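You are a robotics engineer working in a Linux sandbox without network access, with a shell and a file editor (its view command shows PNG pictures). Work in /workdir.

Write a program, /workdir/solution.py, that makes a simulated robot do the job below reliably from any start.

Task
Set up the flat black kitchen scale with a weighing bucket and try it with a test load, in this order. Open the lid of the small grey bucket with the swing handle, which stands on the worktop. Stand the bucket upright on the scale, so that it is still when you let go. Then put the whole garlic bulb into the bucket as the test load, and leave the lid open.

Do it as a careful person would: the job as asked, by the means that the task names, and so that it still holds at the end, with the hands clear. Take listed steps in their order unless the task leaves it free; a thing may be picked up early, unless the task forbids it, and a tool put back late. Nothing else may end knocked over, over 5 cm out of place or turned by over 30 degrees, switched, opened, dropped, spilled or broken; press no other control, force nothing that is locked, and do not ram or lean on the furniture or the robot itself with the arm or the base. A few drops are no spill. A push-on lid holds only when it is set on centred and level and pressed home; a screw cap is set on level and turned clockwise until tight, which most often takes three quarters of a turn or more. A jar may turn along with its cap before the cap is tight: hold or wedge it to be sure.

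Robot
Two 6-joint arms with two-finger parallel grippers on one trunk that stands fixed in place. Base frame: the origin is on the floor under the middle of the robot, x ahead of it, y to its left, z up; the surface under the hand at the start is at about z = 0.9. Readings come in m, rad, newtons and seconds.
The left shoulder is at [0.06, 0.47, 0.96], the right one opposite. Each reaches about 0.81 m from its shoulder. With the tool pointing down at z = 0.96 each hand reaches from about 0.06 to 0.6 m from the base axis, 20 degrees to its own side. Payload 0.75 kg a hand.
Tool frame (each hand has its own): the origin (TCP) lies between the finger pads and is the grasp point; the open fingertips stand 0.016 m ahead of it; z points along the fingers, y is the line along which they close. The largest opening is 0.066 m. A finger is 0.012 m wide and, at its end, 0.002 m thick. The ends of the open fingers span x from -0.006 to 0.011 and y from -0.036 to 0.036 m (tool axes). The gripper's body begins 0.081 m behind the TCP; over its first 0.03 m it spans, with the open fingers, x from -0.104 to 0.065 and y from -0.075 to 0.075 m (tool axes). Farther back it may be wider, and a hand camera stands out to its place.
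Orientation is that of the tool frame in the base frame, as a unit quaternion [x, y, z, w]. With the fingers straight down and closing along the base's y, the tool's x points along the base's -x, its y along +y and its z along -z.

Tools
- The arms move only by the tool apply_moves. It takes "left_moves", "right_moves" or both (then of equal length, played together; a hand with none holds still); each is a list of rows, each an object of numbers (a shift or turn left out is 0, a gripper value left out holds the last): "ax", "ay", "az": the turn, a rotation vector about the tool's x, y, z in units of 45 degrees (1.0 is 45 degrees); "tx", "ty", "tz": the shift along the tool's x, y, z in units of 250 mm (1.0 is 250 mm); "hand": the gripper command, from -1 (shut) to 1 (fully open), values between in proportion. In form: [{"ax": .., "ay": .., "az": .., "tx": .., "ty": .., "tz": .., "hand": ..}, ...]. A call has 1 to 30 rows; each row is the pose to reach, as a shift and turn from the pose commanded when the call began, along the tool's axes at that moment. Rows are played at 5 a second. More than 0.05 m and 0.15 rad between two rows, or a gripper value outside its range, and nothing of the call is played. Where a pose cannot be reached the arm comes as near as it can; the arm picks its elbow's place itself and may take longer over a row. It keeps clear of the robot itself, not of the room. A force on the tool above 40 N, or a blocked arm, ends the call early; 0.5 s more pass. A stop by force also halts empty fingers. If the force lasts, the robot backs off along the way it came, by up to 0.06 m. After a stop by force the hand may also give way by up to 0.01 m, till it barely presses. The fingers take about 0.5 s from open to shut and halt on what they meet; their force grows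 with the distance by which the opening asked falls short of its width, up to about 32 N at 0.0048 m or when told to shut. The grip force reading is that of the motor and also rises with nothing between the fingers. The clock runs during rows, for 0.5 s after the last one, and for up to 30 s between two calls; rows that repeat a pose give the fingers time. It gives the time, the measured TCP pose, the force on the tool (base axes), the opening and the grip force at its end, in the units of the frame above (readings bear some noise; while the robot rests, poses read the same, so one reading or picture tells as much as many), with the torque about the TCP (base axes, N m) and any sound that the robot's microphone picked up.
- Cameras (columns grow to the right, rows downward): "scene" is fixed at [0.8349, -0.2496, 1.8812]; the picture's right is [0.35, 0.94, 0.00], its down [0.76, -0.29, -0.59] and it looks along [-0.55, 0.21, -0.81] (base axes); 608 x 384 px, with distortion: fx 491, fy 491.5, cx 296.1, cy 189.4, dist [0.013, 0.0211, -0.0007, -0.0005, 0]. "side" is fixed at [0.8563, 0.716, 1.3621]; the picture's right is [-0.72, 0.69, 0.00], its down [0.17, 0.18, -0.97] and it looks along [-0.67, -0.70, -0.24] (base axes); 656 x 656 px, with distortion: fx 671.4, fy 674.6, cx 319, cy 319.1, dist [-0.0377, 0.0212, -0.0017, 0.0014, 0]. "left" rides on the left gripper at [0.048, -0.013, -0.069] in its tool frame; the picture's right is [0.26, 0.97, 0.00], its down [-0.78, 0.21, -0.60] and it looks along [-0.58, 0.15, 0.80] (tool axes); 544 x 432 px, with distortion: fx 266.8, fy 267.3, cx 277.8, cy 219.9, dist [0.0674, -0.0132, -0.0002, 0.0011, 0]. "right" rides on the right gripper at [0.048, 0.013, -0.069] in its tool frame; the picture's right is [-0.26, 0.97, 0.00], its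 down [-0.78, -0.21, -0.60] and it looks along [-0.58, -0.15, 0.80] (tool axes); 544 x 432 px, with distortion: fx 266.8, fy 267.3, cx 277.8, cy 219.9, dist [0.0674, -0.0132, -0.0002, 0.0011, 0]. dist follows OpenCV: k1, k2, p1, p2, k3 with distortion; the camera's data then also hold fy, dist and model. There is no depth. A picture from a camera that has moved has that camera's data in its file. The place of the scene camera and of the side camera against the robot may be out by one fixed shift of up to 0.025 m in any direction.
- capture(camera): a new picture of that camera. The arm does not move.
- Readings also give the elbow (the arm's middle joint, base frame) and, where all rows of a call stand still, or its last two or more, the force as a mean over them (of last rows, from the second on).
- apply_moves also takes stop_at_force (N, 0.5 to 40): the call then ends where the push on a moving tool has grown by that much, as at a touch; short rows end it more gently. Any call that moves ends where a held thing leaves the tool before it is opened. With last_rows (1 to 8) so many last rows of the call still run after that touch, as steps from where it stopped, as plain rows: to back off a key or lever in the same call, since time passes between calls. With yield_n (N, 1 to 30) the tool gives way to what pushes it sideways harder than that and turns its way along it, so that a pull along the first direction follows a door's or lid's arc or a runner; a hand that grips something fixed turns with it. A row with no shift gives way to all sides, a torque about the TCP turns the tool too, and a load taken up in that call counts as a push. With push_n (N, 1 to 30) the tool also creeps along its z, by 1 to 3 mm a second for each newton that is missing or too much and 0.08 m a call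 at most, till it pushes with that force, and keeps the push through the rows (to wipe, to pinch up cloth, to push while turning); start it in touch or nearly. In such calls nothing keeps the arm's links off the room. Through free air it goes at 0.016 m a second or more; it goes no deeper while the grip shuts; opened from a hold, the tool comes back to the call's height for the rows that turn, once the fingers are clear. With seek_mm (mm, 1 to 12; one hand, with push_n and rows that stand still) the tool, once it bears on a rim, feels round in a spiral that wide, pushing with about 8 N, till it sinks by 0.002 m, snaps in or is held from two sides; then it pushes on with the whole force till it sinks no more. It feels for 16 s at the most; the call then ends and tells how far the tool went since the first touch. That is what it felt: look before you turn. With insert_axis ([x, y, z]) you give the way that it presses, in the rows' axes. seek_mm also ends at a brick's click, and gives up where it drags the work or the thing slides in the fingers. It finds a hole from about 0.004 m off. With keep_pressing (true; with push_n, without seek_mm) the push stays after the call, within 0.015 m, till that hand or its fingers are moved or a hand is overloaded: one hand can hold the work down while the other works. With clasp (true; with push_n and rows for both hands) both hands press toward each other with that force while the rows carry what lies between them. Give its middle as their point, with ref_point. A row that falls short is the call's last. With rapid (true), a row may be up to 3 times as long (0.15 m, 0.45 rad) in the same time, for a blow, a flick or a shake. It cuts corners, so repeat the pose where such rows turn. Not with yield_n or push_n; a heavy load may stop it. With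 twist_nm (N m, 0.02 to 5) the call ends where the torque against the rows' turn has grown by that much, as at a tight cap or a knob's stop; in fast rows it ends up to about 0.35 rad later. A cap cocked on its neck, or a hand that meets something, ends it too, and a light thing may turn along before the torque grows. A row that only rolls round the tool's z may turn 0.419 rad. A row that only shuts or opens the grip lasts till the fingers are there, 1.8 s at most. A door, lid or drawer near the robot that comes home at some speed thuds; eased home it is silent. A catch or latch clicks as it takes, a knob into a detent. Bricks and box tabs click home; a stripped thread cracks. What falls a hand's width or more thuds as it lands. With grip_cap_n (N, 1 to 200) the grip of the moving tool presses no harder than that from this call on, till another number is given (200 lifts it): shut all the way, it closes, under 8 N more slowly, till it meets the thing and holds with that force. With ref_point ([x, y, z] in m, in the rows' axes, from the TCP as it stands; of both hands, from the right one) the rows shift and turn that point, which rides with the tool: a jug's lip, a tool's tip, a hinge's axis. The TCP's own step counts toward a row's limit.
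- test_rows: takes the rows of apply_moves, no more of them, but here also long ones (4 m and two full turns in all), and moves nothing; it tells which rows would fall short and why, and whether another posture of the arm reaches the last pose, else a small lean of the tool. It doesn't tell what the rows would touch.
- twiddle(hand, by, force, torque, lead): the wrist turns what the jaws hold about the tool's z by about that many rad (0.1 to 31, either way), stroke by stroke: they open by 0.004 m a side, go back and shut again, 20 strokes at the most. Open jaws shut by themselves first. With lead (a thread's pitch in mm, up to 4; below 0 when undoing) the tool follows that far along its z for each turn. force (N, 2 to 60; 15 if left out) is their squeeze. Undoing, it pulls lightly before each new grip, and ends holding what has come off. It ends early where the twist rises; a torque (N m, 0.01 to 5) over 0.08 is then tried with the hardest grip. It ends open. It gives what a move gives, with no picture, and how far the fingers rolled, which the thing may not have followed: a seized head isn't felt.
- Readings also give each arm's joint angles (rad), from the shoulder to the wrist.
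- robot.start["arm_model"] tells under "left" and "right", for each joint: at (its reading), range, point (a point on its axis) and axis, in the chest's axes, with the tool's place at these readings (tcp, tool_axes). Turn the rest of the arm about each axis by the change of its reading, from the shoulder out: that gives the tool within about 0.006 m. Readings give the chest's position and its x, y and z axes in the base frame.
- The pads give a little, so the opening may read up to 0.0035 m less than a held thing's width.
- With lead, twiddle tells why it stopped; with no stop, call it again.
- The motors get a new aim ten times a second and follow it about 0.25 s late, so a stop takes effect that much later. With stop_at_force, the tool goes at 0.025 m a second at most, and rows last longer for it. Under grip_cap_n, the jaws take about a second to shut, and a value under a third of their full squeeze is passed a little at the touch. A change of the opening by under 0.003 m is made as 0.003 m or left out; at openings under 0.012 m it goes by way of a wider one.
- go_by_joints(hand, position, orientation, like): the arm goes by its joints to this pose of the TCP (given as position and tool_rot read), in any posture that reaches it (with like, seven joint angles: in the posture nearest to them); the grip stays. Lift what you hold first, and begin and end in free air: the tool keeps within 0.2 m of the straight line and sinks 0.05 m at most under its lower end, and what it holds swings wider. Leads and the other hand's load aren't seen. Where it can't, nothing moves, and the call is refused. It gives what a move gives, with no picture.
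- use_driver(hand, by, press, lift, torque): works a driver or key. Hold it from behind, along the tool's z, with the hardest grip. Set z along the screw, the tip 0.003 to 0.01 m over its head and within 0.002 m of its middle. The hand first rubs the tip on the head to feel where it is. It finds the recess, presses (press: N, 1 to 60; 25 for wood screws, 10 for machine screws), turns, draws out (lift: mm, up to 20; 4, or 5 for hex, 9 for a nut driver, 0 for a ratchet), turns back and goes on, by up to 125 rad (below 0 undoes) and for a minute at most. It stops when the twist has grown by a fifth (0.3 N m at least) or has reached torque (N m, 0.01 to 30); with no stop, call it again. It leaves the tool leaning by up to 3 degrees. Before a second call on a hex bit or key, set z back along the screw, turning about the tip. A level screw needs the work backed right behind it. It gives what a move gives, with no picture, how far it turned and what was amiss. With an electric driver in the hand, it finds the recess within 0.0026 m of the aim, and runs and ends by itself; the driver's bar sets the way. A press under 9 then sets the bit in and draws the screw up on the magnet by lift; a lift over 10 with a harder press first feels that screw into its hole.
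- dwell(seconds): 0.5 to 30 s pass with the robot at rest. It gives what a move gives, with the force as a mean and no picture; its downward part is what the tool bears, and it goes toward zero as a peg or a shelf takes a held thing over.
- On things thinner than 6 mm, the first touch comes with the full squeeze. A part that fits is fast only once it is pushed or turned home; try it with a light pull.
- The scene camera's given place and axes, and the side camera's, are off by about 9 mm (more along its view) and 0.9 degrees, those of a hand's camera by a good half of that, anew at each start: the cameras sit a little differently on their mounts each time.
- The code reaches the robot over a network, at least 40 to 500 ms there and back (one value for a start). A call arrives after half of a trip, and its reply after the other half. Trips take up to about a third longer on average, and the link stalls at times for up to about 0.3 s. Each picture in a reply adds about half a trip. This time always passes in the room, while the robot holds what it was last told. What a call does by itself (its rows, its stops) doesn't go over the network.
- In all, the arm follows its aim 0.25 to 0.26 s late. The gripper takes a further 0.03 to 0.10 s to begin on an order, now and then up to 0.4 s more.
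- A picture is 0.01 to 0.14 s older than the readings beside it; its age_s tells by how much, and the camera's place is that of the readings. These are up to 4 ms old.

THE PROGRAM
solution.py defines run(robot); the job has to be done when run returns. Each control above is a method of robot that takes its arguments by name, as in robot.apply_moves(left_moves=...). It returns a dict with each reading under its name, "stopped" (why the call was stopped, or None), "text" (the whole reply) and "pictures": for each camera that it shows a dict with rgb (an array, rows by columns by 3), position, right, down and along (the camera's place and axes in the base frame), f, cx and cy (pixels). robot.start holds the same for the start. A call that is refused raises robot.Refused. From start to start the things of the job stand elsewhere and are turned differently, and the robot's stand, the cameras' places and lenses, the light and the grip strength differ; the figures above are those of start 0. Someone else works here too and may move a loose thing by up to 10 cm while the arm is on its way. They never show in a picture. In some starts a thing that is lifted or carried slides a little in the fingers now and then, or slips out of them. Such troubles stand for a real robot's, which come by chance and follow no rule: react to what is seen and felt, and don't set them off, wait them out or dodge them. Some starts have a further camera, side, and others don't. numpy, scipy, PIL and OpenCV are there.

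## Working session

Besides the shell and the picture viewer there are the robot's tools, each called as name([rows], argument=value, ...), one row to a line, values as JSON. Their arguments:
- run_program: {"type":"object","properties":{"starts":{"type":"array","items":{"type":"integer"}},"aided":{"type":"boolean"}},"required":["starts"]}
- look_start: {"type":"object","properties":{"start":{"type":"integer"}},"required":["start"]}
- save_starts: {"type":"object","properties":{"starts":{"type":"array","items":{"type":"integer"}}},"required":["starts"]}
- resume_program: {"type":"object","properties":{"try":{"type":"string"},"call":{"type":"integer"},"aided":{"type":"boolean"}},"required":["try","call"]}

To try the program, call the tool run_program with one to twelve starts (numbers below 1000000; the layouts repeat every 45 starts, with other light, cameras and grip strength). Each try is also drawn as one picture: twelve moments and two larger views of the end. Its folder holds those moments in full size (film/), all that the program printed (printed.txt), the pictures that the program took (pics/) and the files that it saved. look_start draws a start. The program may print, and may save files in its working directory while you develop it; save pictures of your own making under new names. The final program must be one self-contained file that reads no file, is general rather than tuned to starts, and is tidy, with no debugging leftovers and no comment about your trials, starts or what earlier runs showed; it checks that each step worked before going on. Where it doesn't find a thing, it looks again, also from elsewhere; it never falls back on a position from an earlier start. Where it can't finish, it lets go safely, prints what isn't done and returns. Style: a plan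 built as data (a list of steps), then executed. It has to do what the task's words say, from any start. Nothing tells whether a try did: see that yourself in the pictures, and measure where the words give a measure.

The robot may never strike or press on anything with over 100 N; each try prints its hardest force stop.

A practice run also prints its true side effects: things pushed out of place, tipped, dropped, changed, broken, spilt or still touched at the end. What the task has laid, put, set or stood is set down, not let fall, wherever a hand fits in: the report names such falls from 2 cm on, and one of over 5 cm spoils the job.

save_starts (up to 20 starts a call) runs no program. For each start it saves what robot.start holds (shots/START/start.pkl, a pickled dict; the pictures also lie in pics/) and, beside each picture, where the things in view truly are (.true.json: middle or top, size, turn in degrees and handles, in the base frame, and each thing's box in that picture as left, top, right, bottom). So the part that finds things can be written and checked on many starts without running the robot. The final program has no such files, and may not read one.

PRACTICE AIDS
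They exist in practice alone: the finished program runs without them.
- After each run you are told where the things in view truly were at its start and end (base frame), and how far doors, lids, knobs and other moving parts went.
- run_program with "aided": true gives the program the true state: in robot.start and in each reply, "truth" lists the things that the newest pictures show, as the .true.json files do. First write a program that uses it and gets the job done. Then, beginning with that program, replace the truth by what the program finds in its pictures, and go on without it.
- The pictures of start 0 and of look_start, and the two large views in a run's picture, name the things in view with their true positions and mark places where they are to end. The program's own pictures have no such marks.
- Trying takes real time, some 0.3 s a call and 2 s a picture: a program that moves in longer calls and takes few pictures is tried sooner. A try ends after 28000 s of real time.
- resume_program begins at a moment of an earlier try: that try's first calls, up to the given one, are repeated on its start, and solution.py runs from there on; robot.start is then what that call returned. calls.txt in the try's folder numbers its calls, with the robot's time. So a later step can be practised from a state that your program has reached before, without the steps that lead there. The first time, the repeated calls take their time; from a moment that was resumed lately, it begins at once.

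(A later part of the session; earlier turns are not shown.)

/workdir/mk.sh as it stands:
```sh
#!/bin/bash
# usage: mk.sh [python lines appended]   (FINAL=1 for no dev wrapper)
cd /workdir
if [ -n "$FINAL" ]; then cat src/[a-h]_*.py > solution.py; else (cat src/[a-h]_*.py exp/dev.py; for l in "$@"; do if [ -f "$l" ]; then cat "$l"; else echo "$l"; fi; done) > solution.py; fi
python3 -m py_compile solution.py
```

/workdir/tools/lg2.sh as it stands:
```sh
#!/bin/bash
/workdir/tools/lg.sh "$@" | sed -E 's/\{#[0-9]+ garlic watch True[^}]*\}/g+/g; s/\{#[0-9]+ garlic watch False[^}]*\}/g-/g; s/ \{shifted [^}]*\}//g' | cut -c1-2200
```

run_program(starts=[1,46,136,65,78,119,154,146,122,124])

```text
start 1: the program ran to its end; ended at 426 s after 192 calls; force stops 0; side effects: none; picture: runs/038_start1/film.png
truly, at the start (base frame, m): food waste caddy lid middle [0.509, -0.068, 1.065], turned to -0.0 degrees (shut 0.0, open 108.0); food waste caddy middle [0.509, -0.069, 0.979], turned -180.0 degrees; kitchen scale pan top [0.662, 0.205, 0.918], turned -90.0 degrees; garlic bulb middle [0.695, 0.434, 0.926], turned -95.0 degrees; dish brush middle [0.528, -0.45, 0.92], turned -90.0 degrees; food waste caddy handle middle [0.509, -0.144, 1.025], turned to -94.0 degrees (shut -94.0, open 94.0); tea towel middle [0.526, -0.75, 0.903], its own corners [[0.412, -0.917, 0.901], [0.417, -0.915, 0.903], [0.416, -0.908, 0.904], [0.416, -0.904, 0.906]], 27% lying open
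truly, at the end (base frame, m): food waste caddy lid middle [0.639, 0.297, 1.144], turned to 108.0 degrees (shut 0.0, open 108.0); food waste caddy middle [0.664, 0.203, 0.997], turned 15.0 degrees; kitchen scale pan top [0.662, 0.205, 0.918], turned -90.0 degrees; garlic bulb middle [0.629, 0.207, 0.948], turned -148.0 degrees; dish brush middle [0.528, -0.45, 0.92], turned -90.0 degrees; tea towel middle [0.526, -0.75, 0.903], its own corners [[0.412, -0.917, 0.901], [0.417, -0.915, 0.903], [0.416, -0.908, 0.904], [0.416, -0.904, 0.906]], 27% lying open
truly, parts that move: food waste caddy lid turns from 0 (shut) to 108 (open) degrees: -0 at the start, -0 to 108 on the way, 108 at the end; food waste caddy handle turns from -94 (shut) to 94 (open) degrees: -94 at the start, -94 to 94 on the way, 94 at the end; kitchen scale tare button slides from 0 (shut) to 2 (open) mm: -0 at the start, -0 to -0 on the way, -0 at the end; top kitchen unit drawer slides from 0 (shut) to 643 (open) mm: 0 at the start, 0 to 0 on the way, 0 at the end; kettle switch turns from 0 (shut) to 14 (open) degrees: 0 at the start, 0 to 0 on the way, 0 at the end; kettle lid turns from 0 (shut) to 82 (open) degrees: -0 at the start, -0 to -0 on the way, -0 at the end; tap lever turns from 0 (shut) to 40 (open) degrees: 0 at the start, 0 to 0 on the way, 0 at the end; second kitchen unit drawer slides from 0 (shut) to 643 (open) mm: 0 at the start, 0 to 0 on the way, 0 at the end
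END calls 192 pics 61 clock 426 cpu 85

start 46: the program ran to its end; ended at 503 s after 194 calls; force stops 0; side effects: none; picture: runs/038_start46/film.png
truly, at the start (base frame, m): food waste caddy lid middle [0.509, -0.068, 1.065], turned to -0.0 degrees (shut 0.0, open 108.0); food waste caddy middle [0.509, -0.069, 0.979], turned -180.0 degrees; kitchen scale pan top [0.662, 0.205, 0.918], turned -90.0 degrees; garlic bulb middle [0.695, 0.434, 0.926], turned -95.0 degrees; dish brush middle [0.528, -0.45, 0.92], turned -90.0 degrees; food waste caddy handle middle [0.509, -0.144, 1.025], turned to -94.0 degrees (shut -94.0, open 94.0); tea towel middle [0.526, -0.75, 0.903], its own corners [[0.412, -0.917, 0.901], [0.417, -0.915, 0.903], [0.416, -0.908, 0.904], [0.416, -0.904, 0.906]], 27% lying open
truly, at the end (base frame, m): food waste caddy lid middle [0.639, 0.301, 1.144], turned to 108.0 degrees (shut 0.0, open 108.0); food waste caddy middle [0.665, 0.206, 0.997], turned 15.0 degrees; kitchen scale pan top [0.662, 0.205, 0.918], turned -90.0 degrees; garlic bulb middle [0.661, 0.226, 0.954], turned 156.0 degrees; dish brush middle [0.528, -0.45, 0.92], turned -90.0 degrees; tea towel middle [0.526, -0.75, 0.903], its own corners [[0.412, -0.917, 0.901], [0.417, -0.915, 0.903], [0.416, -0.908, 0.904], [0.416, -0.904, 0.906]], 27% lying open
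truly, parts that move: food waste caddy lid turns from 0 (shut) to 108 (open) degrees: -0 at the start, -0 to 108 on the way, 108 at the end; food waste caddy handle turns from -94 (shut) to 94 (open) degrees: -94 at the start, -94 to 94 on the way, 94 at the end; kitchen scale tare button slides from 0 (shut) to 2 (open) mm: -0 at the start, -0 to -0 on the way, -0 at the end; top kitchen unit drawer slides from 0 (shut) to 643 (open) mm: 0 at the start, 0 to 0 on the way, 0 at the end; kettle switch turns from 0 (shut) to 14 (open) degrees: 0 at the start, 0 to 0 on the way, 0 at the end; kettle lid turns from 0 (shut) to 82 (open) degrees: -0 at the start, -0 to -0 on the way, -0 at the end; tap lever turns from 0 (shut) to 40 (open) degrees: 0 at the start, 0 to 0 on the way, 0 at the end; second kitchen unit drawer slides from 0 (shut) to 643 (open) mm: 0 at the start, 0 to 0 on the way, 0 at the end
END calls 194 pics 61 clock 502 cpu 85

start 136: the program ran to its end; ended at 427 s after 187 calls; force stops 0; side effects: none; picture: runs/038_start136/film.png
truly, at the start (base frame, m): food waste caddy lid middle [0.509, -0.068, 1.065], turned to -0.0 degrees (shut 0.0, open 108.0); food waste caddy middle [0.509, -0.069, 0.979], turned -180.0 degrees; kitchen scale pan top [0.662, 0.205, 0.918], turned -90.0 degrees; garlic bulb middle [0.695, 0.434, 0.926], turned -95.0 degrees; dish brush middle [0.528, -0.45, 0.92], turned -90.0 degrees; food waste caddy handle middle [0.509, -0.144, 1.025], turned to -94.0 degrees (shut -94.0, open 94.0); tea towel middle [0.526, -0.75, 0.903], its own corners [[0.412, -0.917, 0.901], [0.417, -0.915, 0.903], [0.416, -0.908, 0.904], [0.416, -0.904, 0.906]], 27% lying open
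truly, at the end (base frame, m): food waste caddy lid middle [0.639, 0.302, 1.144], turned to 108.0 degrees (shut 0.0, open 108.0); food waste caddy middle [0.664, 0.208, 0.997], turned 15.0 degrees; kitchen scale pan top [0.662, 0.205, 0.918], turned -90.0 degrees; garlic bulb middle [0.69, 0.226, 0.95], turned -95.0 degrees; dish brush middle [0.528, -0.45, 0.92], turned -90.0 degrees; tea towel middle [0.526, -0.75, 0.903], its own corners [[0.412, -0.917, 0.901], [0.417, -0.915, 0.903], [0.416, -0.908, 0.904], [0.416, -0.904, 0.906]], 27% lying open
truly, parts that move: food waste caddy lid turns from 0 (shut) to 108 (open) degrees: -0 at the start, -0 to 108 on the way, 108 at the end; food waste caddy handle turns from -94 (shut) to 94 (open) degrees: -94 at the start, -94 to 94 on the way, 94 at the end; kitchen scale tare button slides from 0 (shut) to 2 (open) mm: -0 at the start, -0 to -0 on the way, -0 at the end; top kitchen unit drawer slides from 0 (shut) to 643 (open) mm: 0 at the start, 0 to 0 on the way, 0 at the end; kettle switch turns from 0 (shut) to 14 (open) degrees: 0 at the start, 0 to 0 on the way, 0 at the end; kettle lid turns from 0 (shut) to 82 (open) degrees: -0 at the start, -0 to -0 on the way, -0 at the end; tap spout turns from 0 (shut) to 60 (open) degrees: 0 at the start, 0 to 0 on the way, 0 at the end
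END calls 187 pics 61 clock 427 cpu 82

start 65: the program ran to its end; ended at 366 s after 177 calls; force stops 0; side effects: none; picture: runs/038_start65/film.png
truly, at the start (base frame, m): food waste caddy lid middle [0.417, -0.207, 1.065], turned to -0.0 degrees (shut 0.0, open 108.0); food waste caddy middle [0.418, -0.207, 0.979], turned -84.0 degrees; kitchen scale pan top [0.512, 0.105, 0.918], turned -90.0 degrees; garlic bulb middle [0.311, 0.217, 0.926], turned -138.0 degrees; dish brush middle [0.378, -0.55, 0.92], turned -90.0 degrees; green bean middle [0.536, -0.457, 0.908], turned 88.0 degrees; green bean middle [0.556, -0.432, 0.929], turned 22.0 degrees; green bean middle [0.561, -0.473, 0.924], turned -152.0 degrees; green bean middle [0.547, -0.463, 0.908], turned -92.0 degrees; green bean middle [0.579, -0.449, 0.933], turned 24.0 degrees; food waste caddy handle middle [0.492, -0.2, 1.025], turned to -94.0 degrees (shut -94.0, open 94.0); green bean middle [0.573, -0.493, 0.921], turned 16.0 degrees; green bean middle [0.573, -0.501, 0.92], turned 18.0 degrees; green bean middle [0.565, -0.457, 0.915], turned 126.0 degrees; green bean middle [0.56, -0.454, 0.908], turned 97.0 degrees; green bean middle [0.58, -0.482, 0.93], turned -139.0 degrees
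truly, at the end (base frame, m): food waste caddy lid middle [0.511, 0.201, 1.144], turned to 108.0 degrees (shut 0.0, open 108.0); food waste caddy middle [0.511, 0.103, 0.997], turned 0.0 degrees; kitchen scale pan top [0.512, 0.105, 0.918], turned -90.0 degrees; garlic bulb middle [0.529, 0.122, 0.948], turned 84.0 degrees; dish brush middle [0.378, -0.55, 0.92], turned -90.0 degrees; green bean middle [0.536, -0.457, 0.908], turned 88.0 degrees; green bean middle [0.556, -0.432, 0.929], turned 22.0 degrees; green bean middle [0.561, -0.473, 0.924], turned -152.0 degrees; green bean middle [0.547, -0.463, 0.908], turned -92.0 degrees; green bean middle [0.579, -0.449, 0.933], turned 24.0 degrees; green bean middle [0.573, -0.493, 0.921], turned 16.0 degrees; green bean middle [0.573, -0.501, 0.92], turned 18.0 degrees; green bean middle [0.565, -0.457, 0.915], turned 126.0 degrees; green bean middle [0.56, -0.454, 0.908], turned 97.0 degrees; green bean middle [0.58, -0.482, 0.93], turned -139.0 degrees; green bean middle [0.581, -0.483, 0.922], turned 12.0 degrees
truly, parts that move: food waste caddy lid turns from 0 (shut) to 108 (open) degrees: -0 at the start, -0 to 108 on the way, 108 at the end; food waste caddy handle turns from -94 (shut) to 94 (open) degrees: -94 at the start, -94 to 94 on the way, 94 at the end; kitchen scale tare button slides from 0 (shut) to 2 (open) mm: -0 at the start, -0 to -0 on the way, -0 at the end; top kitchen unit drawer slides from 0 (shut) to 643 (open) mm: 0 at the start, 0 to 0 on the way, 0 at the end; kettle switch turns from 0 (shut) to 14 (open) degrees: 0 at the start, 0 to 0 on the way, 0 at the end; kettle lid turns from 0 (shut) to 82 (open) degrees: -0 at the start, -0 to -0 on the way, -0 at the end
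END calls 177 pics 60 clock 366 cpu 93

start 78: the program ran to its end; ended at 395 s after 175 calls; force stops 0; side effects: none; picture: runs/038_start78/film.png
truly, at the start (base frame, m): food waste caddy lid middle [0.483, -0.009, 1.065], turned to -0.0 degrees (shut 0.0, open 108.0); food waste caddy middle [0.484, -0.009, 0.979], turned -110.0 degrees; kitchen scale pan top [0.562, 0.205, 0.918], turned -90.0 degrees; garlic bulb middle [0.405, 0.349, 0.926], turned 167.0 degrees; dish brush middle [0.428, -0.45, 0.92], turned -90.0 degrees; green bean middle [0.586, -0.357, 0.908], turned 88.0 degrees; green bean middle [0.611, -0.373, 0.924], turned -152.0 degrees; green bean middle [0.623, -0.401, 0.92], turned 18.0 degrees; tea towel middle [0.426, -0.75, 0.903], its own corners [[0.312, -0.917, 0.901], [0.317, -0.915, 0.903], [0.316, -0.908, 0.904], [0.316, -0.904, 0.906]], 27% lying open; green bean middle [0.597, -0.363, 0.908], turned -92.0 degrees; green bean middle [0.623, -0.393, 0.921], turned 16.0 degrees; green bean middle [0.606, -0.332, 0.929], turned 22.0 degrees; green bean middle [0.622, -0.425, 0.908], turned 175.0 degrees; green bean middle [0.63, -0.382, 0.93], turned -139.0 degrees; green bean middle [0.631, -0.383, 0.922], turned 12.0 degrees; green bean middle [0.61, -0.354, 0.908], turned 97.0 degrees
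truly, at the end (base frame, m): food waste caddy lid middle [0.562, 0.303, 1.144], turned to 108.0 degrees (shut 0.0, open 108.0); food waste caddy middle [0.563, 0.205, 0.997], turned 1.0 degrees; kitchen scale pan top [0.562, 0.205, 0.918], turned -90.0 degrees; garlic bulb middle [0.568, 0.222, 0.948], turned 50.0 degrees; dish brush middle [0.428, -0.45, 0.92], turned -90.0 degrees; green bean middle [0.586, -0.357, 0.908], turned 88.0 degrees; green bean middle [0.611, -0.373, 0.924], turned -152.0 degrees; tea towel middle [0.426, -0.75, 0.903], its own corners [[0.312, -0.917, 0.901], [0.317, -0.915, 0.903], [0.316, -0.908, 0.904], [0.316, -0.904, 0.906]], 27% lying open; green bean middle [0.623, -0.401, 0.92], turned 18.0 degrees; green bean middle [0.597, -0.363, 0.908], turned -92.0 degrees; green bean middle [0.623, -0.393, 0.921], turned 16.0 degrees; green bean middle [0.606, -0.332, 0.929], turned 22.0 degrees; green bean middle [0.622, -0.425, 0.908], turned 175.0 degrees; green bean middle [0.63, -0.382, 0.93], turned -139.0 degrees; green bean middle [0.631, -0.383, 0.922], turned 12.0 degrees; green bean middle [0.61, -0.354, 0.908], turned 97.0 degrees
truly, parts that move: food waste caddy lid turns from 0 (shut) to 108 (open) degrees: -0 at the start, -0 to 108 on the way, 108 at the end; food waste caddy handle turns from -94 (shut) to 94 (open) degrees: -94 at the start, -94 to 94 on the way, 94 at the end; kitchen scale tare button slides from 0 (shut) to 2 (open) mm: -0 at the start, -0 to -0 on the way, -0 at the end; kettle switch turns from 0 (shut) to 14 (open) degrees: 0 at the start, 0 to 0 on the way, 0 at the end; tap spout turns from 0 (shut) to 60 (open) degrees: 0 at the start, 0 to 0 on the way, 0 at the end; top kitchen unit drawer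 slides from 0 (shut) to 643 (open) mm: 0 at the start, 0 to 0 on the way, 0 at the end; kettle lid turns from 0 (shut) to 82 (open) degrees: -0 at the start, -0 to -0 on the way, -0 at the end
END calls 175 pics 58 clock 395 cpu 80

start 119: the program ran to its end; ended at 431 s after 188 calls; force stops 0; side effects: none; picture: runs/038_start119/film.png
truly, at the start (base frame, m): food waste caddy lid middle [0.634, -0.261, 1.065], turned to -0.0 degrees (shut 0.0, open 108.0); food waste caddy middle [0.634, -0.26, 0.979], turned 5.0 degrees; kitchen scale pan top [0.512, -0.045, 0.918], turned -90.0 degrees; garlic bulb middle [0.484, 0.186, 0.926], turned 65.0 degrees; baby corn middle [0.541, -0.461, 0.911], turned -85.0 degrees; baby corn middle [0.554, -0.458, 0.917], turned -84.0 degrees; baby corn middle [0.57, -0.478, 0.925], turned 19.0 degrees; baby corn middle [0.578, -0.494, 0.922], turned 12.0 degrees; green bean middle [0.556, -0.582, 0.929], turned 22.0 degrees; dish brush middle [0.378, -0.7, 0.92], turned -90.0 degrees; baby corn middle [0.567, -0.444, 0.91], turned -62.0 degrees; green bean middle [0.536, -0.607, 0.908], turned 88.0 degrees; green bean middle [0.547, -0.613, 0.908], turned -92.0 degrees; baby corn middle [0.587, -0.46, 0.915], turned 115.0 degrees; green bean middle [0.579, -0.599, 0.933], turned 24.0 degrees; green bean middle [0.594, -0.563, 0.929], turned 7.0 degrees
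truly, at the end (base frame, m): food waste caddy lid middle [0.423, -0.067, 1.144], turned to 108.0 degrees (shut 0.0, open 108.0); food waste caddy middle [0.518, -0.044, 0.997], turned 104.0 degrees; kitchen scale pan top [0.512, -0.045, 0.918], turned -90.0 degrees; garlic bulb middle [0.515, -0.057, 0.951], turned 118.0 degrees; baby corn middle [0.541, -0.461, 0.911], turned -85.0 degrees; baby corn middle [0.554, -0.458, 0.917], turned -84.0 degrees; baby corn middle [0.57, -0.478, 0.925], turned 19.0 degrees; baby corn middle [0.578, -0.494, 0.922], turned 12.0 degrees; green bean middle [0.556, -0.582, 0.929], turned 22.0 degrees; dish brush middle [0.378, -0.7, 0.92], turned -90.0 degrees; baby corn middle [0.567, -0.444, 0.91], turned -62.0 degrees; green bean middle [0.536, -0.607, 0.908], turned 88.0 degrees; green bean middle [0.547, -0.613, 0.908], turned -92.0 degrees; baby corn middle [0.587, -0.46, 0.915], turned 115.0 degrees; green bean middle [0.579, -0.599, 0.933], turned 24.0 degrees; green bean middle [0.594, -0.563, 0.929], turned 7.0 degrees
truly, parts that move: food waste caddy lid turns from 0 (shut) to 108 (open) degrees: -0 at the start, -0 to 108 on the way, 108 at the end; food waste caddy handle turns from -94 (shut) to 94 (open) degrees: -94 at the start, -94 to 94 on the way, 94 at the end; kitchen scale tare button slides from 0 (shut) to 2 (open) mm: -0 at the start, -0 to -0 on the way, -0 at the end; top kitchen unit drawer slides from 0 (shut) to 643 (open) mm: 0 at the start, 0 to 0 on the way, 0 at the end; tap spout turns from 0 (shut) to 60 (open) degrees: 0 at the start, 0 to 0 on the way, 0 at the end; kettle switch turns from 0 (shut) to 14 (open) degrees: 0 at the start, 0 to 0 on the way, 0 at the end; kettle lid turns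 from 0 (shut) to 82 (open) degrees: -0 at the start, -0 to -0 on the way, -0 at the end
END calls 188 pics 59 clock 431 cpu 77

start 154: the program ran to its end; ended at 376 s after 169 calls; force stops 0; side effects: none; picture: runs/038_start154/film.png
truly, at the start (base frame, m): food waste caddy lid middle [0.53, -0.053, 1.065], turned to -0.0 degrees (shut 0.0, open 108.0); food waste caddy middle [0.53, -0.052, 0.979], turned 20.0 degrees; kitchen scale pan top [0.512, 0.155, 0.918], turned -90.0 degrees; garlic bulb middle [0.459, 0.418, 0.926], turned 93.0 degrees; dish brush middle [0.378, -0.5, 0.92], turned -90.0 degrees; green bean middle [0.536, -0.407, 0.908], turned 88.0 degrees; green bean middle [0.561, -0.423, 0.924], turned -152.0 degrees; green bean middle [0.556, -0.382, 0.929], turned 22.0 degrees; green bean middle [0.547, -0.413, 0.908], turned -92.0 degrees; green bean middle [0.573, -0.451, 0.92], turned 18.0 degrees; green bean middle [0.573, -0.443, 0.921], turned 16.0 degrees; green bean middle [0.579, -0.399, 0.933], turned 24.0 degrees; green bean middle [0.58, -0.432, 0.93], turned -139.0 degrees; green bean middle [0.565, -0.407, 0.915], turned 126.0 degrees; green bean middle [0.581, -0.433, 0.922], turned 12.0 degrees; green bean middle [0.56, -0.404, 0.908], turned 97.0 degrees
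truly, at the end (base frame, m): food waste caddy lid middle [0.512, 0.253, 1.144], turned to 108.0 degrees (shut 0.0, open 108.0); food waste caddy middle [0.514, 0.155, 0.997], turned 1.0 degrees; kitchen scale pan top [0.512, 0.155, 0.918], turned -90.0 degrees; garlic bulb middle [0.516, 0.172, 0.948], turned -24.0 degrees; dish brush middle [0.378, -0.5, 0.92], turned -90.0 degrees; green bean middle [0.536, -0.407, 0.908], turned 88.0 degrees; green bean middle [0.561, -0.423, 0.924], turned -152.0 degrees; green bean middle [0.556, -0.382, 0.929], turned 22.0 degrees; green bean middle [0.547, -0.413, 0.908], turned -92.0 degrees; green bean middle [0.573, -0.451, 0.92], turned 18.0 degrees; green bean middle [0.573, -0.443, 0.921], turned 16.0 degrees; green bean middle [0.579, -0.399, 0.933], turned 24.0 degrees; green bean middle [0.58, -0.432, 0.93], turned -139.0 degrees; green bean middle [0.565, -0.407, 0.915], turned 126.0 degrees; green bean middle [0.581, -0.433, 0.922], turned 12.0 degrees; green bean middle [0.56, -0.404, 0.908], turned 97.0 degrees
truly, parts that move: food waste caddy lid turns from 0 (shut) to 108 (open) degrees: -0 at the start, -0 to 108 on the way, 108 at the end; food waste caddy handle turns from -94 (shut) to 94 (open) degrees: -94 at the start, -94 to 94 on the way, 94 at the end; kitchen scale tare button slides from 0 (shut) to 2 (open) mm: -0 at the start, -0 to -0 on the way, -0 at the end; top kitchen unit drawer slides from 0 (shut) to 643 (open) mm: 0 at the start, 0 to 0 on the way, 0 at the end; kettle switch turns from 0 (shut) to 14 (open) degrees: 0 at the start, 0 to 0 on the way, 0 at the end; kettle lid turns from 0 (shut) to 82 (open) degrees: -0 at the start, -0 to -0 on the way, -0 at the end
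END calls 169 pics 60 clock 376 cpu 91

start 146: the program ran to its end; ended at 320 s after 156 calls; force stops 0; side effects: none; picture: runs/038_start146/film.png
truly, at the start (base frame, m): food waste caddy lid middle [0.466, 0.011, 1.065], turned to -0.0 degrees (shut 0.0, open 108.0); food waste caddy middle [0.465, 0.01, 0.979], turned 157.0 degrees; kitchen scale pan top [0.512, 0.205, 0.918], turned -90.0 degrees; garlic bulb middle [0.432, 0.386, 0.926], turned 134.0 degrees; dish brush middle [0.378, -0.45, 0.92], turned -90.0 degrees; green bean middle [0.536, -0.357, 0.908], turned 88.0 degrees; green bean middle [0.561, -0.373, 0.924], turned -152.0 degrees; green bean middle [0.573, -0.401, 0.92], turned 18.0 degrees; green bean middle [0.573, -0.393, 0.921], turned 16.0 degrees; green bean middle [0.547, -0.363, 0.908], turned -92.0 degrees; green bean middle [0.556, -0.332, 0.929], turned 22.0 degrees; green bean middle [0.58, -0.382, 0.93], turned -139.0 degrees; green bean middle [0.572, -0.425, 0.908], turned 175.0 degrees; green bean middle [0.581, -0.383, 0.922], turned 12.0 degrees; green bean middle [0.579, -0.349, 0.933], turned 24.0 degrees; green bean middle [0.565, -0.357, 0.915], turned 126.0 degrees
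truly, at the end (base frame, m): food waste caddy lid middle [0.43, 0.152, 1.144], turned to 108.0 degrees (shut 0.0, open 108.0); food waste caddy middle [0.514, 0.203, 0.997], turned 121.0 degrees; kitchen scale pan top [0.512, 0.205, 0.918], turned -90.0 degrees; garlic bulb middle [0.544, 0.176, 0.951], turned 100.0 degrees; dish brush middle [0.378, -0.45, 0.92], turned -90.0 degrees; green bean middle [0.536, -0.357, 0.908], turned 88.0 degrees; green bean middle [0.561, -0.373, 0.924], turned -152.0 degrees; green bean middle [0.573, -0.401, 0.92], turned 18.0 degrees; green bean middle [0.573, -0.393, 0.921], turned 16.0 degrees; green bean middle [0.547, -0.363, 0.908], turned -92.0 degrees; green bean middle [0.556, -0.332, 0.929], turned 22.0 degrees; green bean middle [0.58, -0.382, 0.93], turned -139.0 degrees; green bean middle [0.572, -0.425, 0.908], turned 175.0 degrees; food waste caddy handle middle [0.578, 0.242, 1.043], turned to 94.0 degrees (shut -94.0, open 94.0); green bean middle [0.581, -0.383, 0.922], turned 12.0 degrees; green bean middle [0.579, -0.349, 0.933], turned 24.0 degrees
truly, parts that move: food waste caddy lid turns from 0 (shut) to 108 (open) degrees: -0 at the start, -0 to 108 on the way, 108 at the end; kitchen scale tare button slides from 0 (shut) to 2 (open) mm: -0 at the start, -0 to -0 on the way, -0 at the end; food waste caddy handle turns from -94 (shut) to 94 (open) degrees: -94 at the start, -94 to 94 on the way, 94 at the end; kettle switch turns from 0 (shut) to 14 (open) degrees: 0 at the start, 0 to 0 on the way, 0 at the end; top kitchen unit drawer slides from 0 (shut) to 643 (open) mm: 0 at the start, 0 to 0 on the way, 0 at the end; kettle lid turns from 0 (shut) to 82 (open) degrees: -0 at the start, -0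 to -0 on the way, -0 at the end
END calls 156 pics 57 clock 320 cpu 85

start 122: the program ran to its end; ended at 570 s after 221 calls; force stops 0; side effects: none; picture: runs/038_start122/film.png
truly, at the start (base frame, m): food waste caddy lid middle [0.376, -0.115, 1.065], turned to -0.0 degrees (shut 0.0, open 108.0); food waste caddy middle [0.377, -0.116, 0.979], turned -143.0 degrees; kitchen scale pan top [0.512, 0.155, 0.918], turned -90.0 degrees; garlic bulb middle [0.33, 0.284, 0.926], turned 127.0 degrees; dish brush middle [0.378, -0.5, 0.92], turned -90.0 degrees; food waste caddy handle middle [0.422, -0.176, 1.025], turned to -94.0 degrees (shut -94.0, open 94.0); green bean middle [0.536, -0.407, 0.908], turned 88.0 degrees; green bean middle [0.561, -0.423, 0.924], turned -152.0 degrees; green bean middle [0.556, -0.382, 0.929], turned 22.0 degrees; green bean middle [0.547, -0.413, 0.908], turned -92.0 degrees; green bean middle [0.573, -0.451, 0.92], turned 18.0 degrees; green bean middle [0.573, -0.443, 0.921], turned 16.0 degrees; green bean middle [0.579, -0.399, 0.933], turned 24.0 degrees; green bean middle [0.58, -0.432, 0.93], turned -139.0 degrees; green bean middle [0.565, -0.407, 0.915], turned 126.0 degrees; green bean middle [0.581, -0.433, 0.922], turned 12.0 degrees
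truly, at the end (base frame, m): food waste caddy lid middle [0.598, 0.203, 1.144], turned to 108.0 degrees (shut 0.0, open 108.0); food waste caddy middle [0.513, 0.154, 0.997], turned -60.0 degrees; kitchen scale pan top [0.512, 0.155, 0.918], turned -90.0 degrees; garlic bulb middle [0.515, 0.125, 0.951], turned 87.0 degrees; dish brush middle [0.378, -0.5, 0.92], turned -90.0 degrees; green bean middle [0.536, -0.407, 0.908], turned 88.0 degrees; green bean middle [0.561, -0.423, 0.924], turned -152.0 degrees; green bean middle [0.556, -0.382, 0.929], turned 22.0 degrees; green bean middle [0.547, -0.413, 0.908], turned -92.0 degrees; green bean middle [0.573, -0.451, 0.92], turned 18.0 degrees; green bean middle [0.573, -0.443, 0.921], turned 16.0 degrees; green bean middle [0.579, -0.399, 0.933], turned 24.0 degrees; green bean middle [0.58, -0.432, 0.93], turned -139.0 degrees; green bean middle [0.565, -0.407, 0.915], turned 126.0 degrees; green bean middle [0.581, -0.433, 0.922], turned 12.0 degrees; green bean middle [0.56, -0.404, 0.908], turned 97.0 degrees
truly, parts that move: food waste caddy lid turns from 0 (shut) to 108 (open) degrees: -0 at the start, -0 to 108 on the way, 108 at the end; food waste caddy handle turns from -94 (shut) to 94 (open) degrees: -94 at the start, -94 to 94 on the way, 94 at the end; kitchen scale tare button slides from 0 (shut) to 2 (open) mm: -0 at the start, -0 to -0 on the way, -0 at the end; kettle lid turns from 0 (shut) to 82 (open) degrees: -0 at the start, -0 to -0 on the way, -0 at the end; tap spout turns from 0 (shut) to 60 (open) degrees: 0 at the start, 0 to 0 on the way, 0 at the end; top kitchen unit drawer slides from 0 (shut) to 643 (open) mm: 0 at the start, 0 to 0 on the way, 0 at the end; kettle switch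 turns from 0 (shut) to 14 (open) degrees: 0 at the start, 0 to 0 on the way, 0 at the end
END calls 221 pics 72 clock 570 cpu 104

start 124: the program ran to its end; ended at 360 s after 176 calls; force stops 0; side effects: none; picture: runs/038_start124/film.png
truly, at the start (base frame, m): food waste caddy lid middle [0.615, -0.225, 1.065], turned to -0.0 degrees (shut 0.0, open 108.0); food waste caddy middle [0.615, -0.224, 0.979], turned -5.0 degrees; kitchen scale pan top [0.512, -0.045, 0.918], turned -90.0 degrees; garlic bulb middle [0.418, 0.118, 0.926], turned -15.0 degrees; baby corn middle [0.541, -0.461, 0.911], turned -85.0 degrees; baby corn middle [0.554, -0.458, 0.917], turned -84.0 degrees; baby corn middle [0.57, -0.478, 0.925], turned 19.0 degrees; baby corn middle [0.578, -0.494, 0.922], turned 12.0 degrees; green bean middle [0.556, -0.582, 0.929], turned 22.0 degrees; dish brush middle [0.378, -0.7, 0.92], turned -90.0 degrees; baby corn middle [0.567, -0.444, 0.91], turned -62.0 degrees; green bean middle [0.536, -0.607, 0.908], turned 88.0 degrees; baby corn middle [0.587, -0.46, 0.915], turned 115.0 degrees; green bean middle [0.547, -0.613, 0.908], turned -92.0 degrees; green bean middle [0.579, -0.599, 0.933], turned 24.0 degrees; green bean middle [0.594, -0.563, 0.929], turned 7.0 degrees
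truly, at the end (base frame, m): food waste caddy lid middle [0.421, -0.07, 1.144], turned to 108.0 degrees (shut 0.0, open 108.0); food waste caddy middle [0.515, -0.044, 0.997], turned 105.0 degrees; kitchen scale pan top [0.512, -0.045, 0.918], turned -90.0 degrees; garlic bulb middle [0.53, -0.071, 0.951], turned 15.0 degrees; baby corn middle [0.541, -0.461, 0.911], turned -85.0 degrees; baby corn middle [0.554, -0.458, 0.917], turned -84.0 degrees; baby corn middle [0.57, -0.478, 0.925], turned 19.0 degrees; baby corn middle [0.578, -0.494, 0.922], turned 12.0 degrees; green bean middle [0.556, -0.582, 0.929], turned 22.0 degrees; baby corn middle [0.567, -0.444, 0.91], turned -62.0 degrees; dish brush middle [0.378, -0.7, 0.92], turned -90.0 degrees; green bean middle [0.536, -0.607, 0.908], turned 88.0 degrees; baby corn middle [0.587, -0.46, 0.915], turned 115.0 degrees; green bean middle [0.547, -0.613, 0.908], turned -92.0 degrees; green bean middle [0.579, -0.599, 0.933], turned 24.0 degrees; green bean middle [0.594, -0.563, 0.929], turned 7.0 degrees
truly, parts that move: food waste caddy lid turns from 0 (shut) to 108 (open) degrees: -0 at the start, -0 to 108 on the way, 108 at the end; food waste caddy handle turns from -94 (shut) to 94 (open) degrees: -94 at the start, -94 to 94 on the way, 94 at the end; kitchen scale tare button slides from 0 (shut) to 2 (open) mm: -0 at the start, -0 to -0 on the way, -0 at the end; kettle switch turns from 0 (shut) to 14 (open) degrees: 0 at the start, 0 to 0 on the way, 0 at the end; kettle lid turns from 0 (shut) to 82 (open) degrees: -0 at the start, -0 to -0 on the way, -0 at the end; tap spout turns from 0 (shut) to 60 (open) degrees: 0 at the start, 0 to 0 on the way, 0 at the end
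END calls 176 pics 59 clock 360 cpu 78
```

```bash
cd /workdir && tools/lg2.sh runs/038_start*
```

```text
== 038_start1; FIND#2 F24; DRAG1#40 r-#8(-.17) F25; SWING#59 r+#16(.32) F23; PRY#70 l+#9(.33) F24; LIFT#87 r-#19(-.02) F34; DRAG2#104 l-#28(-.23) F24; CARRY#123 l-#10(.16) <#143 .71/232 dz-25 z19/None w14.0> F27; GARLIC#160 F36; CHECK#184 {#187 peek 0.50} F17
== 038_start119; FIND#2 F27; SWING#42 r+#72(.28) F16; PRY#56 r-#4(.24) F21; LIFT#77 r-#2(.24) F22; DRAG2#92 r-#26(-.33) F17; CARRY#112 r-#8(.22) F26; GARLIC#153 F30; CHECK#180 {#182 peek 0.68} F26
== 038_start122; FIND#2 {#39 left hand out of reach, approached as far as the arm can row 4 (row 4: the arm would meet the robot's body} F19 {the left arm ended its move early: left hand out of reach, approached as far as the arm can}; FIND#39 F16; SWING#46 r-#29(.29) F13; PRY#63 l+#9(.33) F17; LIFT#84 r+#16(.25) F21; DRAG2#99 l-#34(-.13) F18; CARRY#118 l+#10(.20) {#131 STOP row 7 (left hand): the held thing left the tool; the commanded pose is now the measured one} F20 {the lid has slipped from the fingers}; FIND#133 F18; LIFT#139 r+#10(.34) F26; CARRY#152 l+#12(.15) F28; FINDG#189 F13; GARLIC#194 F19; CHECK#214 {#216 peek 0.87} F15
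== 038_start124; FIND#2 F24; SWING#40 r+#79(.32) F16; PRY#52 r+#9(.33) F19; LIFT#72 r+#5(.26) F23; DRAG2#86 r-#20(-.23) F17; CARRY#104 r-#8(.22) F25; GARLIC#147 F29; CHECK#168 {#170 peek 0.71} F25
== 038_start136; FIND#2 F24; DRAG1#39 r-#8(-.19) F24; SWING#58 r+#16(.30) F22; PRY#69 r+#8(.34) F22; LIFT#88 r+#18(.01) F32; DRAG2#102 l-#28(-.20) F24; CARRY#121 l+#10(.16) F27; GARLIC#157 F33; CHECK#179 {#182 peek 0.73} F28
== 038_start146; FIND#2 F23; SWING#39 l+#18(.32) F20; PRY#49 l+#8(.33) F21; LIFT#66 l+#16(.26) F24; DRAG2#78 l-#10(.07) F19; CARRY#96 l+#9(.27) <#113 .75/176 dz-8 z36/None w11.8> F25; GARLIC#130 F25; CHECK#149 {#151 peek 0.77} F13
== 038_start154; FIND#2 [#13 s left NO .15/79 0.0] F25; SWING#48 r+#79(.32) F18; PRY#59 r+#7(.30) F24; LIFT#77 r+#3(.24) F25; DRAG2#90 r+#20(.04) F21; CARRY#103 l+#10(.23) F23; GARLIC#141 F24; CHECK#161 {#163 peek 0.80} F18
== 038_start46; FIND#2 F22; DRAG1#40 r-#8(-.18) F25; DRAG1#61; SWING#61 r+#16(.32) F21; PRY#74 l+#9(.33) F24; LIFT#92 r+#18(.00) F31; DRAG2#105 l-#28(-.22) F26; CARRY#124 l+#10(.17) <#140 .72/212 dz-7 z35/None w11.8> F27; GARLIC#162 F34; CHECK#186 {#189 peek 0.67} F26
== 038_start65; FIND#2 F28; SWING#40 r+#16(.32) F20; PRY#52 r+#9(.33) F13; LIFT#72 r+#10(.32) F16; DRAG2#86 r+#13(-.19) F23; DRAG2#100 l+#21(-.05) F23; CARRY#114 l+#10(.22) F26; GARLIC#148 F26; CHECK#170 {#172 peek 0.91} F24
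== 038_start78; FIND#2 F23; SWING#40 r+#16(.32) F23; PRY#54 l+#9(.33) F19; LIFT#72 r-#19(.21) F22; DRAG2#89 l-#28(.08) F24; CARRY#109 l+#8(.27) F27; GARLIC#145 F27; CHECK#168 {#170 peek 0.90} F16
```

```bash
cd /workdir && FINAL=1 ./mk.sh && cp solution.py exp/final_039.py && awk 'length>120' solution.py; python3 -m pyflakes solution.py 2>&1 | head; grep -n -i 'truth\|open(\|pickle\|start [0-9]\|trial' solution.py; wc -l solution.py; grep -h 'watch bucket' runs/038_start122/log.txt | sed -n 22,30p | cut -c1-130; grep ' est ' runs/038_start122/log.txt | cut -c1-70
```

```text
python3.13: No module named pyflakes
1871 solution.py
   #83 watch bucket left OK 0.69/247/0 0.71/253/0 0.71/253/0 moved 4.3
   #87 watch bucket right OK 0.77/211/0 0.76/211/0 moved 1.5
   #99 watch bucket right OK 0.47/250/0 0.45/250/0 0.64/364/0 0.64/364/0 moved 1.9
   #104 watch bucket left OK 0.70/339/0 0.70/339/0 moved 1.8
   #118 watch bucket left OK 0.75/336/0 0.75/336/0 moved 10.2
   #120 watch bucket left OK 0.67/291/0 0.68/291/0 moved 1.5
   #139 watch bucket right OK 0.69/310/0 0.54/396/0 0.76/312/0 0.76/312/0 moved 0.4
   #141 watch bucket right OK 0.78/199/0 0.79/197/0 moved 1.1
   #152 watch bucket right OK 0.47/276/0 0.47/278/0 0.64/391/0 0.64/391/0 moved 1.3
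   #39 est 0.369 -0.117 0.900 tab 127 lid 0 handle 94 |  cpu 47 pics 2
   #46 est 0.369 -0.118 0.900 tab 127 lid 0 handle 94 |  cpu 10 pics 2
   #63 est 0.381 -0.115 0.900 tab 136 lid 0 handle -94 |  cpu 3 pics 3
   #84 est 0.383 -0.118 0.900 tab 136 lid 2 handle -94 |  cpu 3 pics 3
   #99 est 0.382 -0.118 0.900 tab 136 lid 108 handle -94 |  cpu 4 pics
   #118 est 0.391 -0.065 0.900 tab -151 lid 108 handle -94 |  cpu 5 pi
   #131 est 0.399 -0.060 0.900 tab -150 lid 108 handle -94 |  cpu 2 pi
   #139 est 0.443 -0.030 0.900 tab -157 lid 2 handle -94 |  cpu 10 pic
   #152 est 0.443 -0.031 0.900 tab -156 lid 108 handle -94 |  cpu 4 pi
   #189 est 0.504 0.154 0.919 tab -149 lid 108 handle -94 |  cpu 9 pic
   #194 est 0.504 0.154 0.919 tab -149 lid 108 handle -94 |  cpu 1 pic
   #214 est 0.504 0.154 0.919 tab -149 lid 108 handle -94 |  cpu 2 pic
   #221 est 0.504 0.153 0.919 tab -149 lid 108 handle -94 |  cpu 2 pic
```

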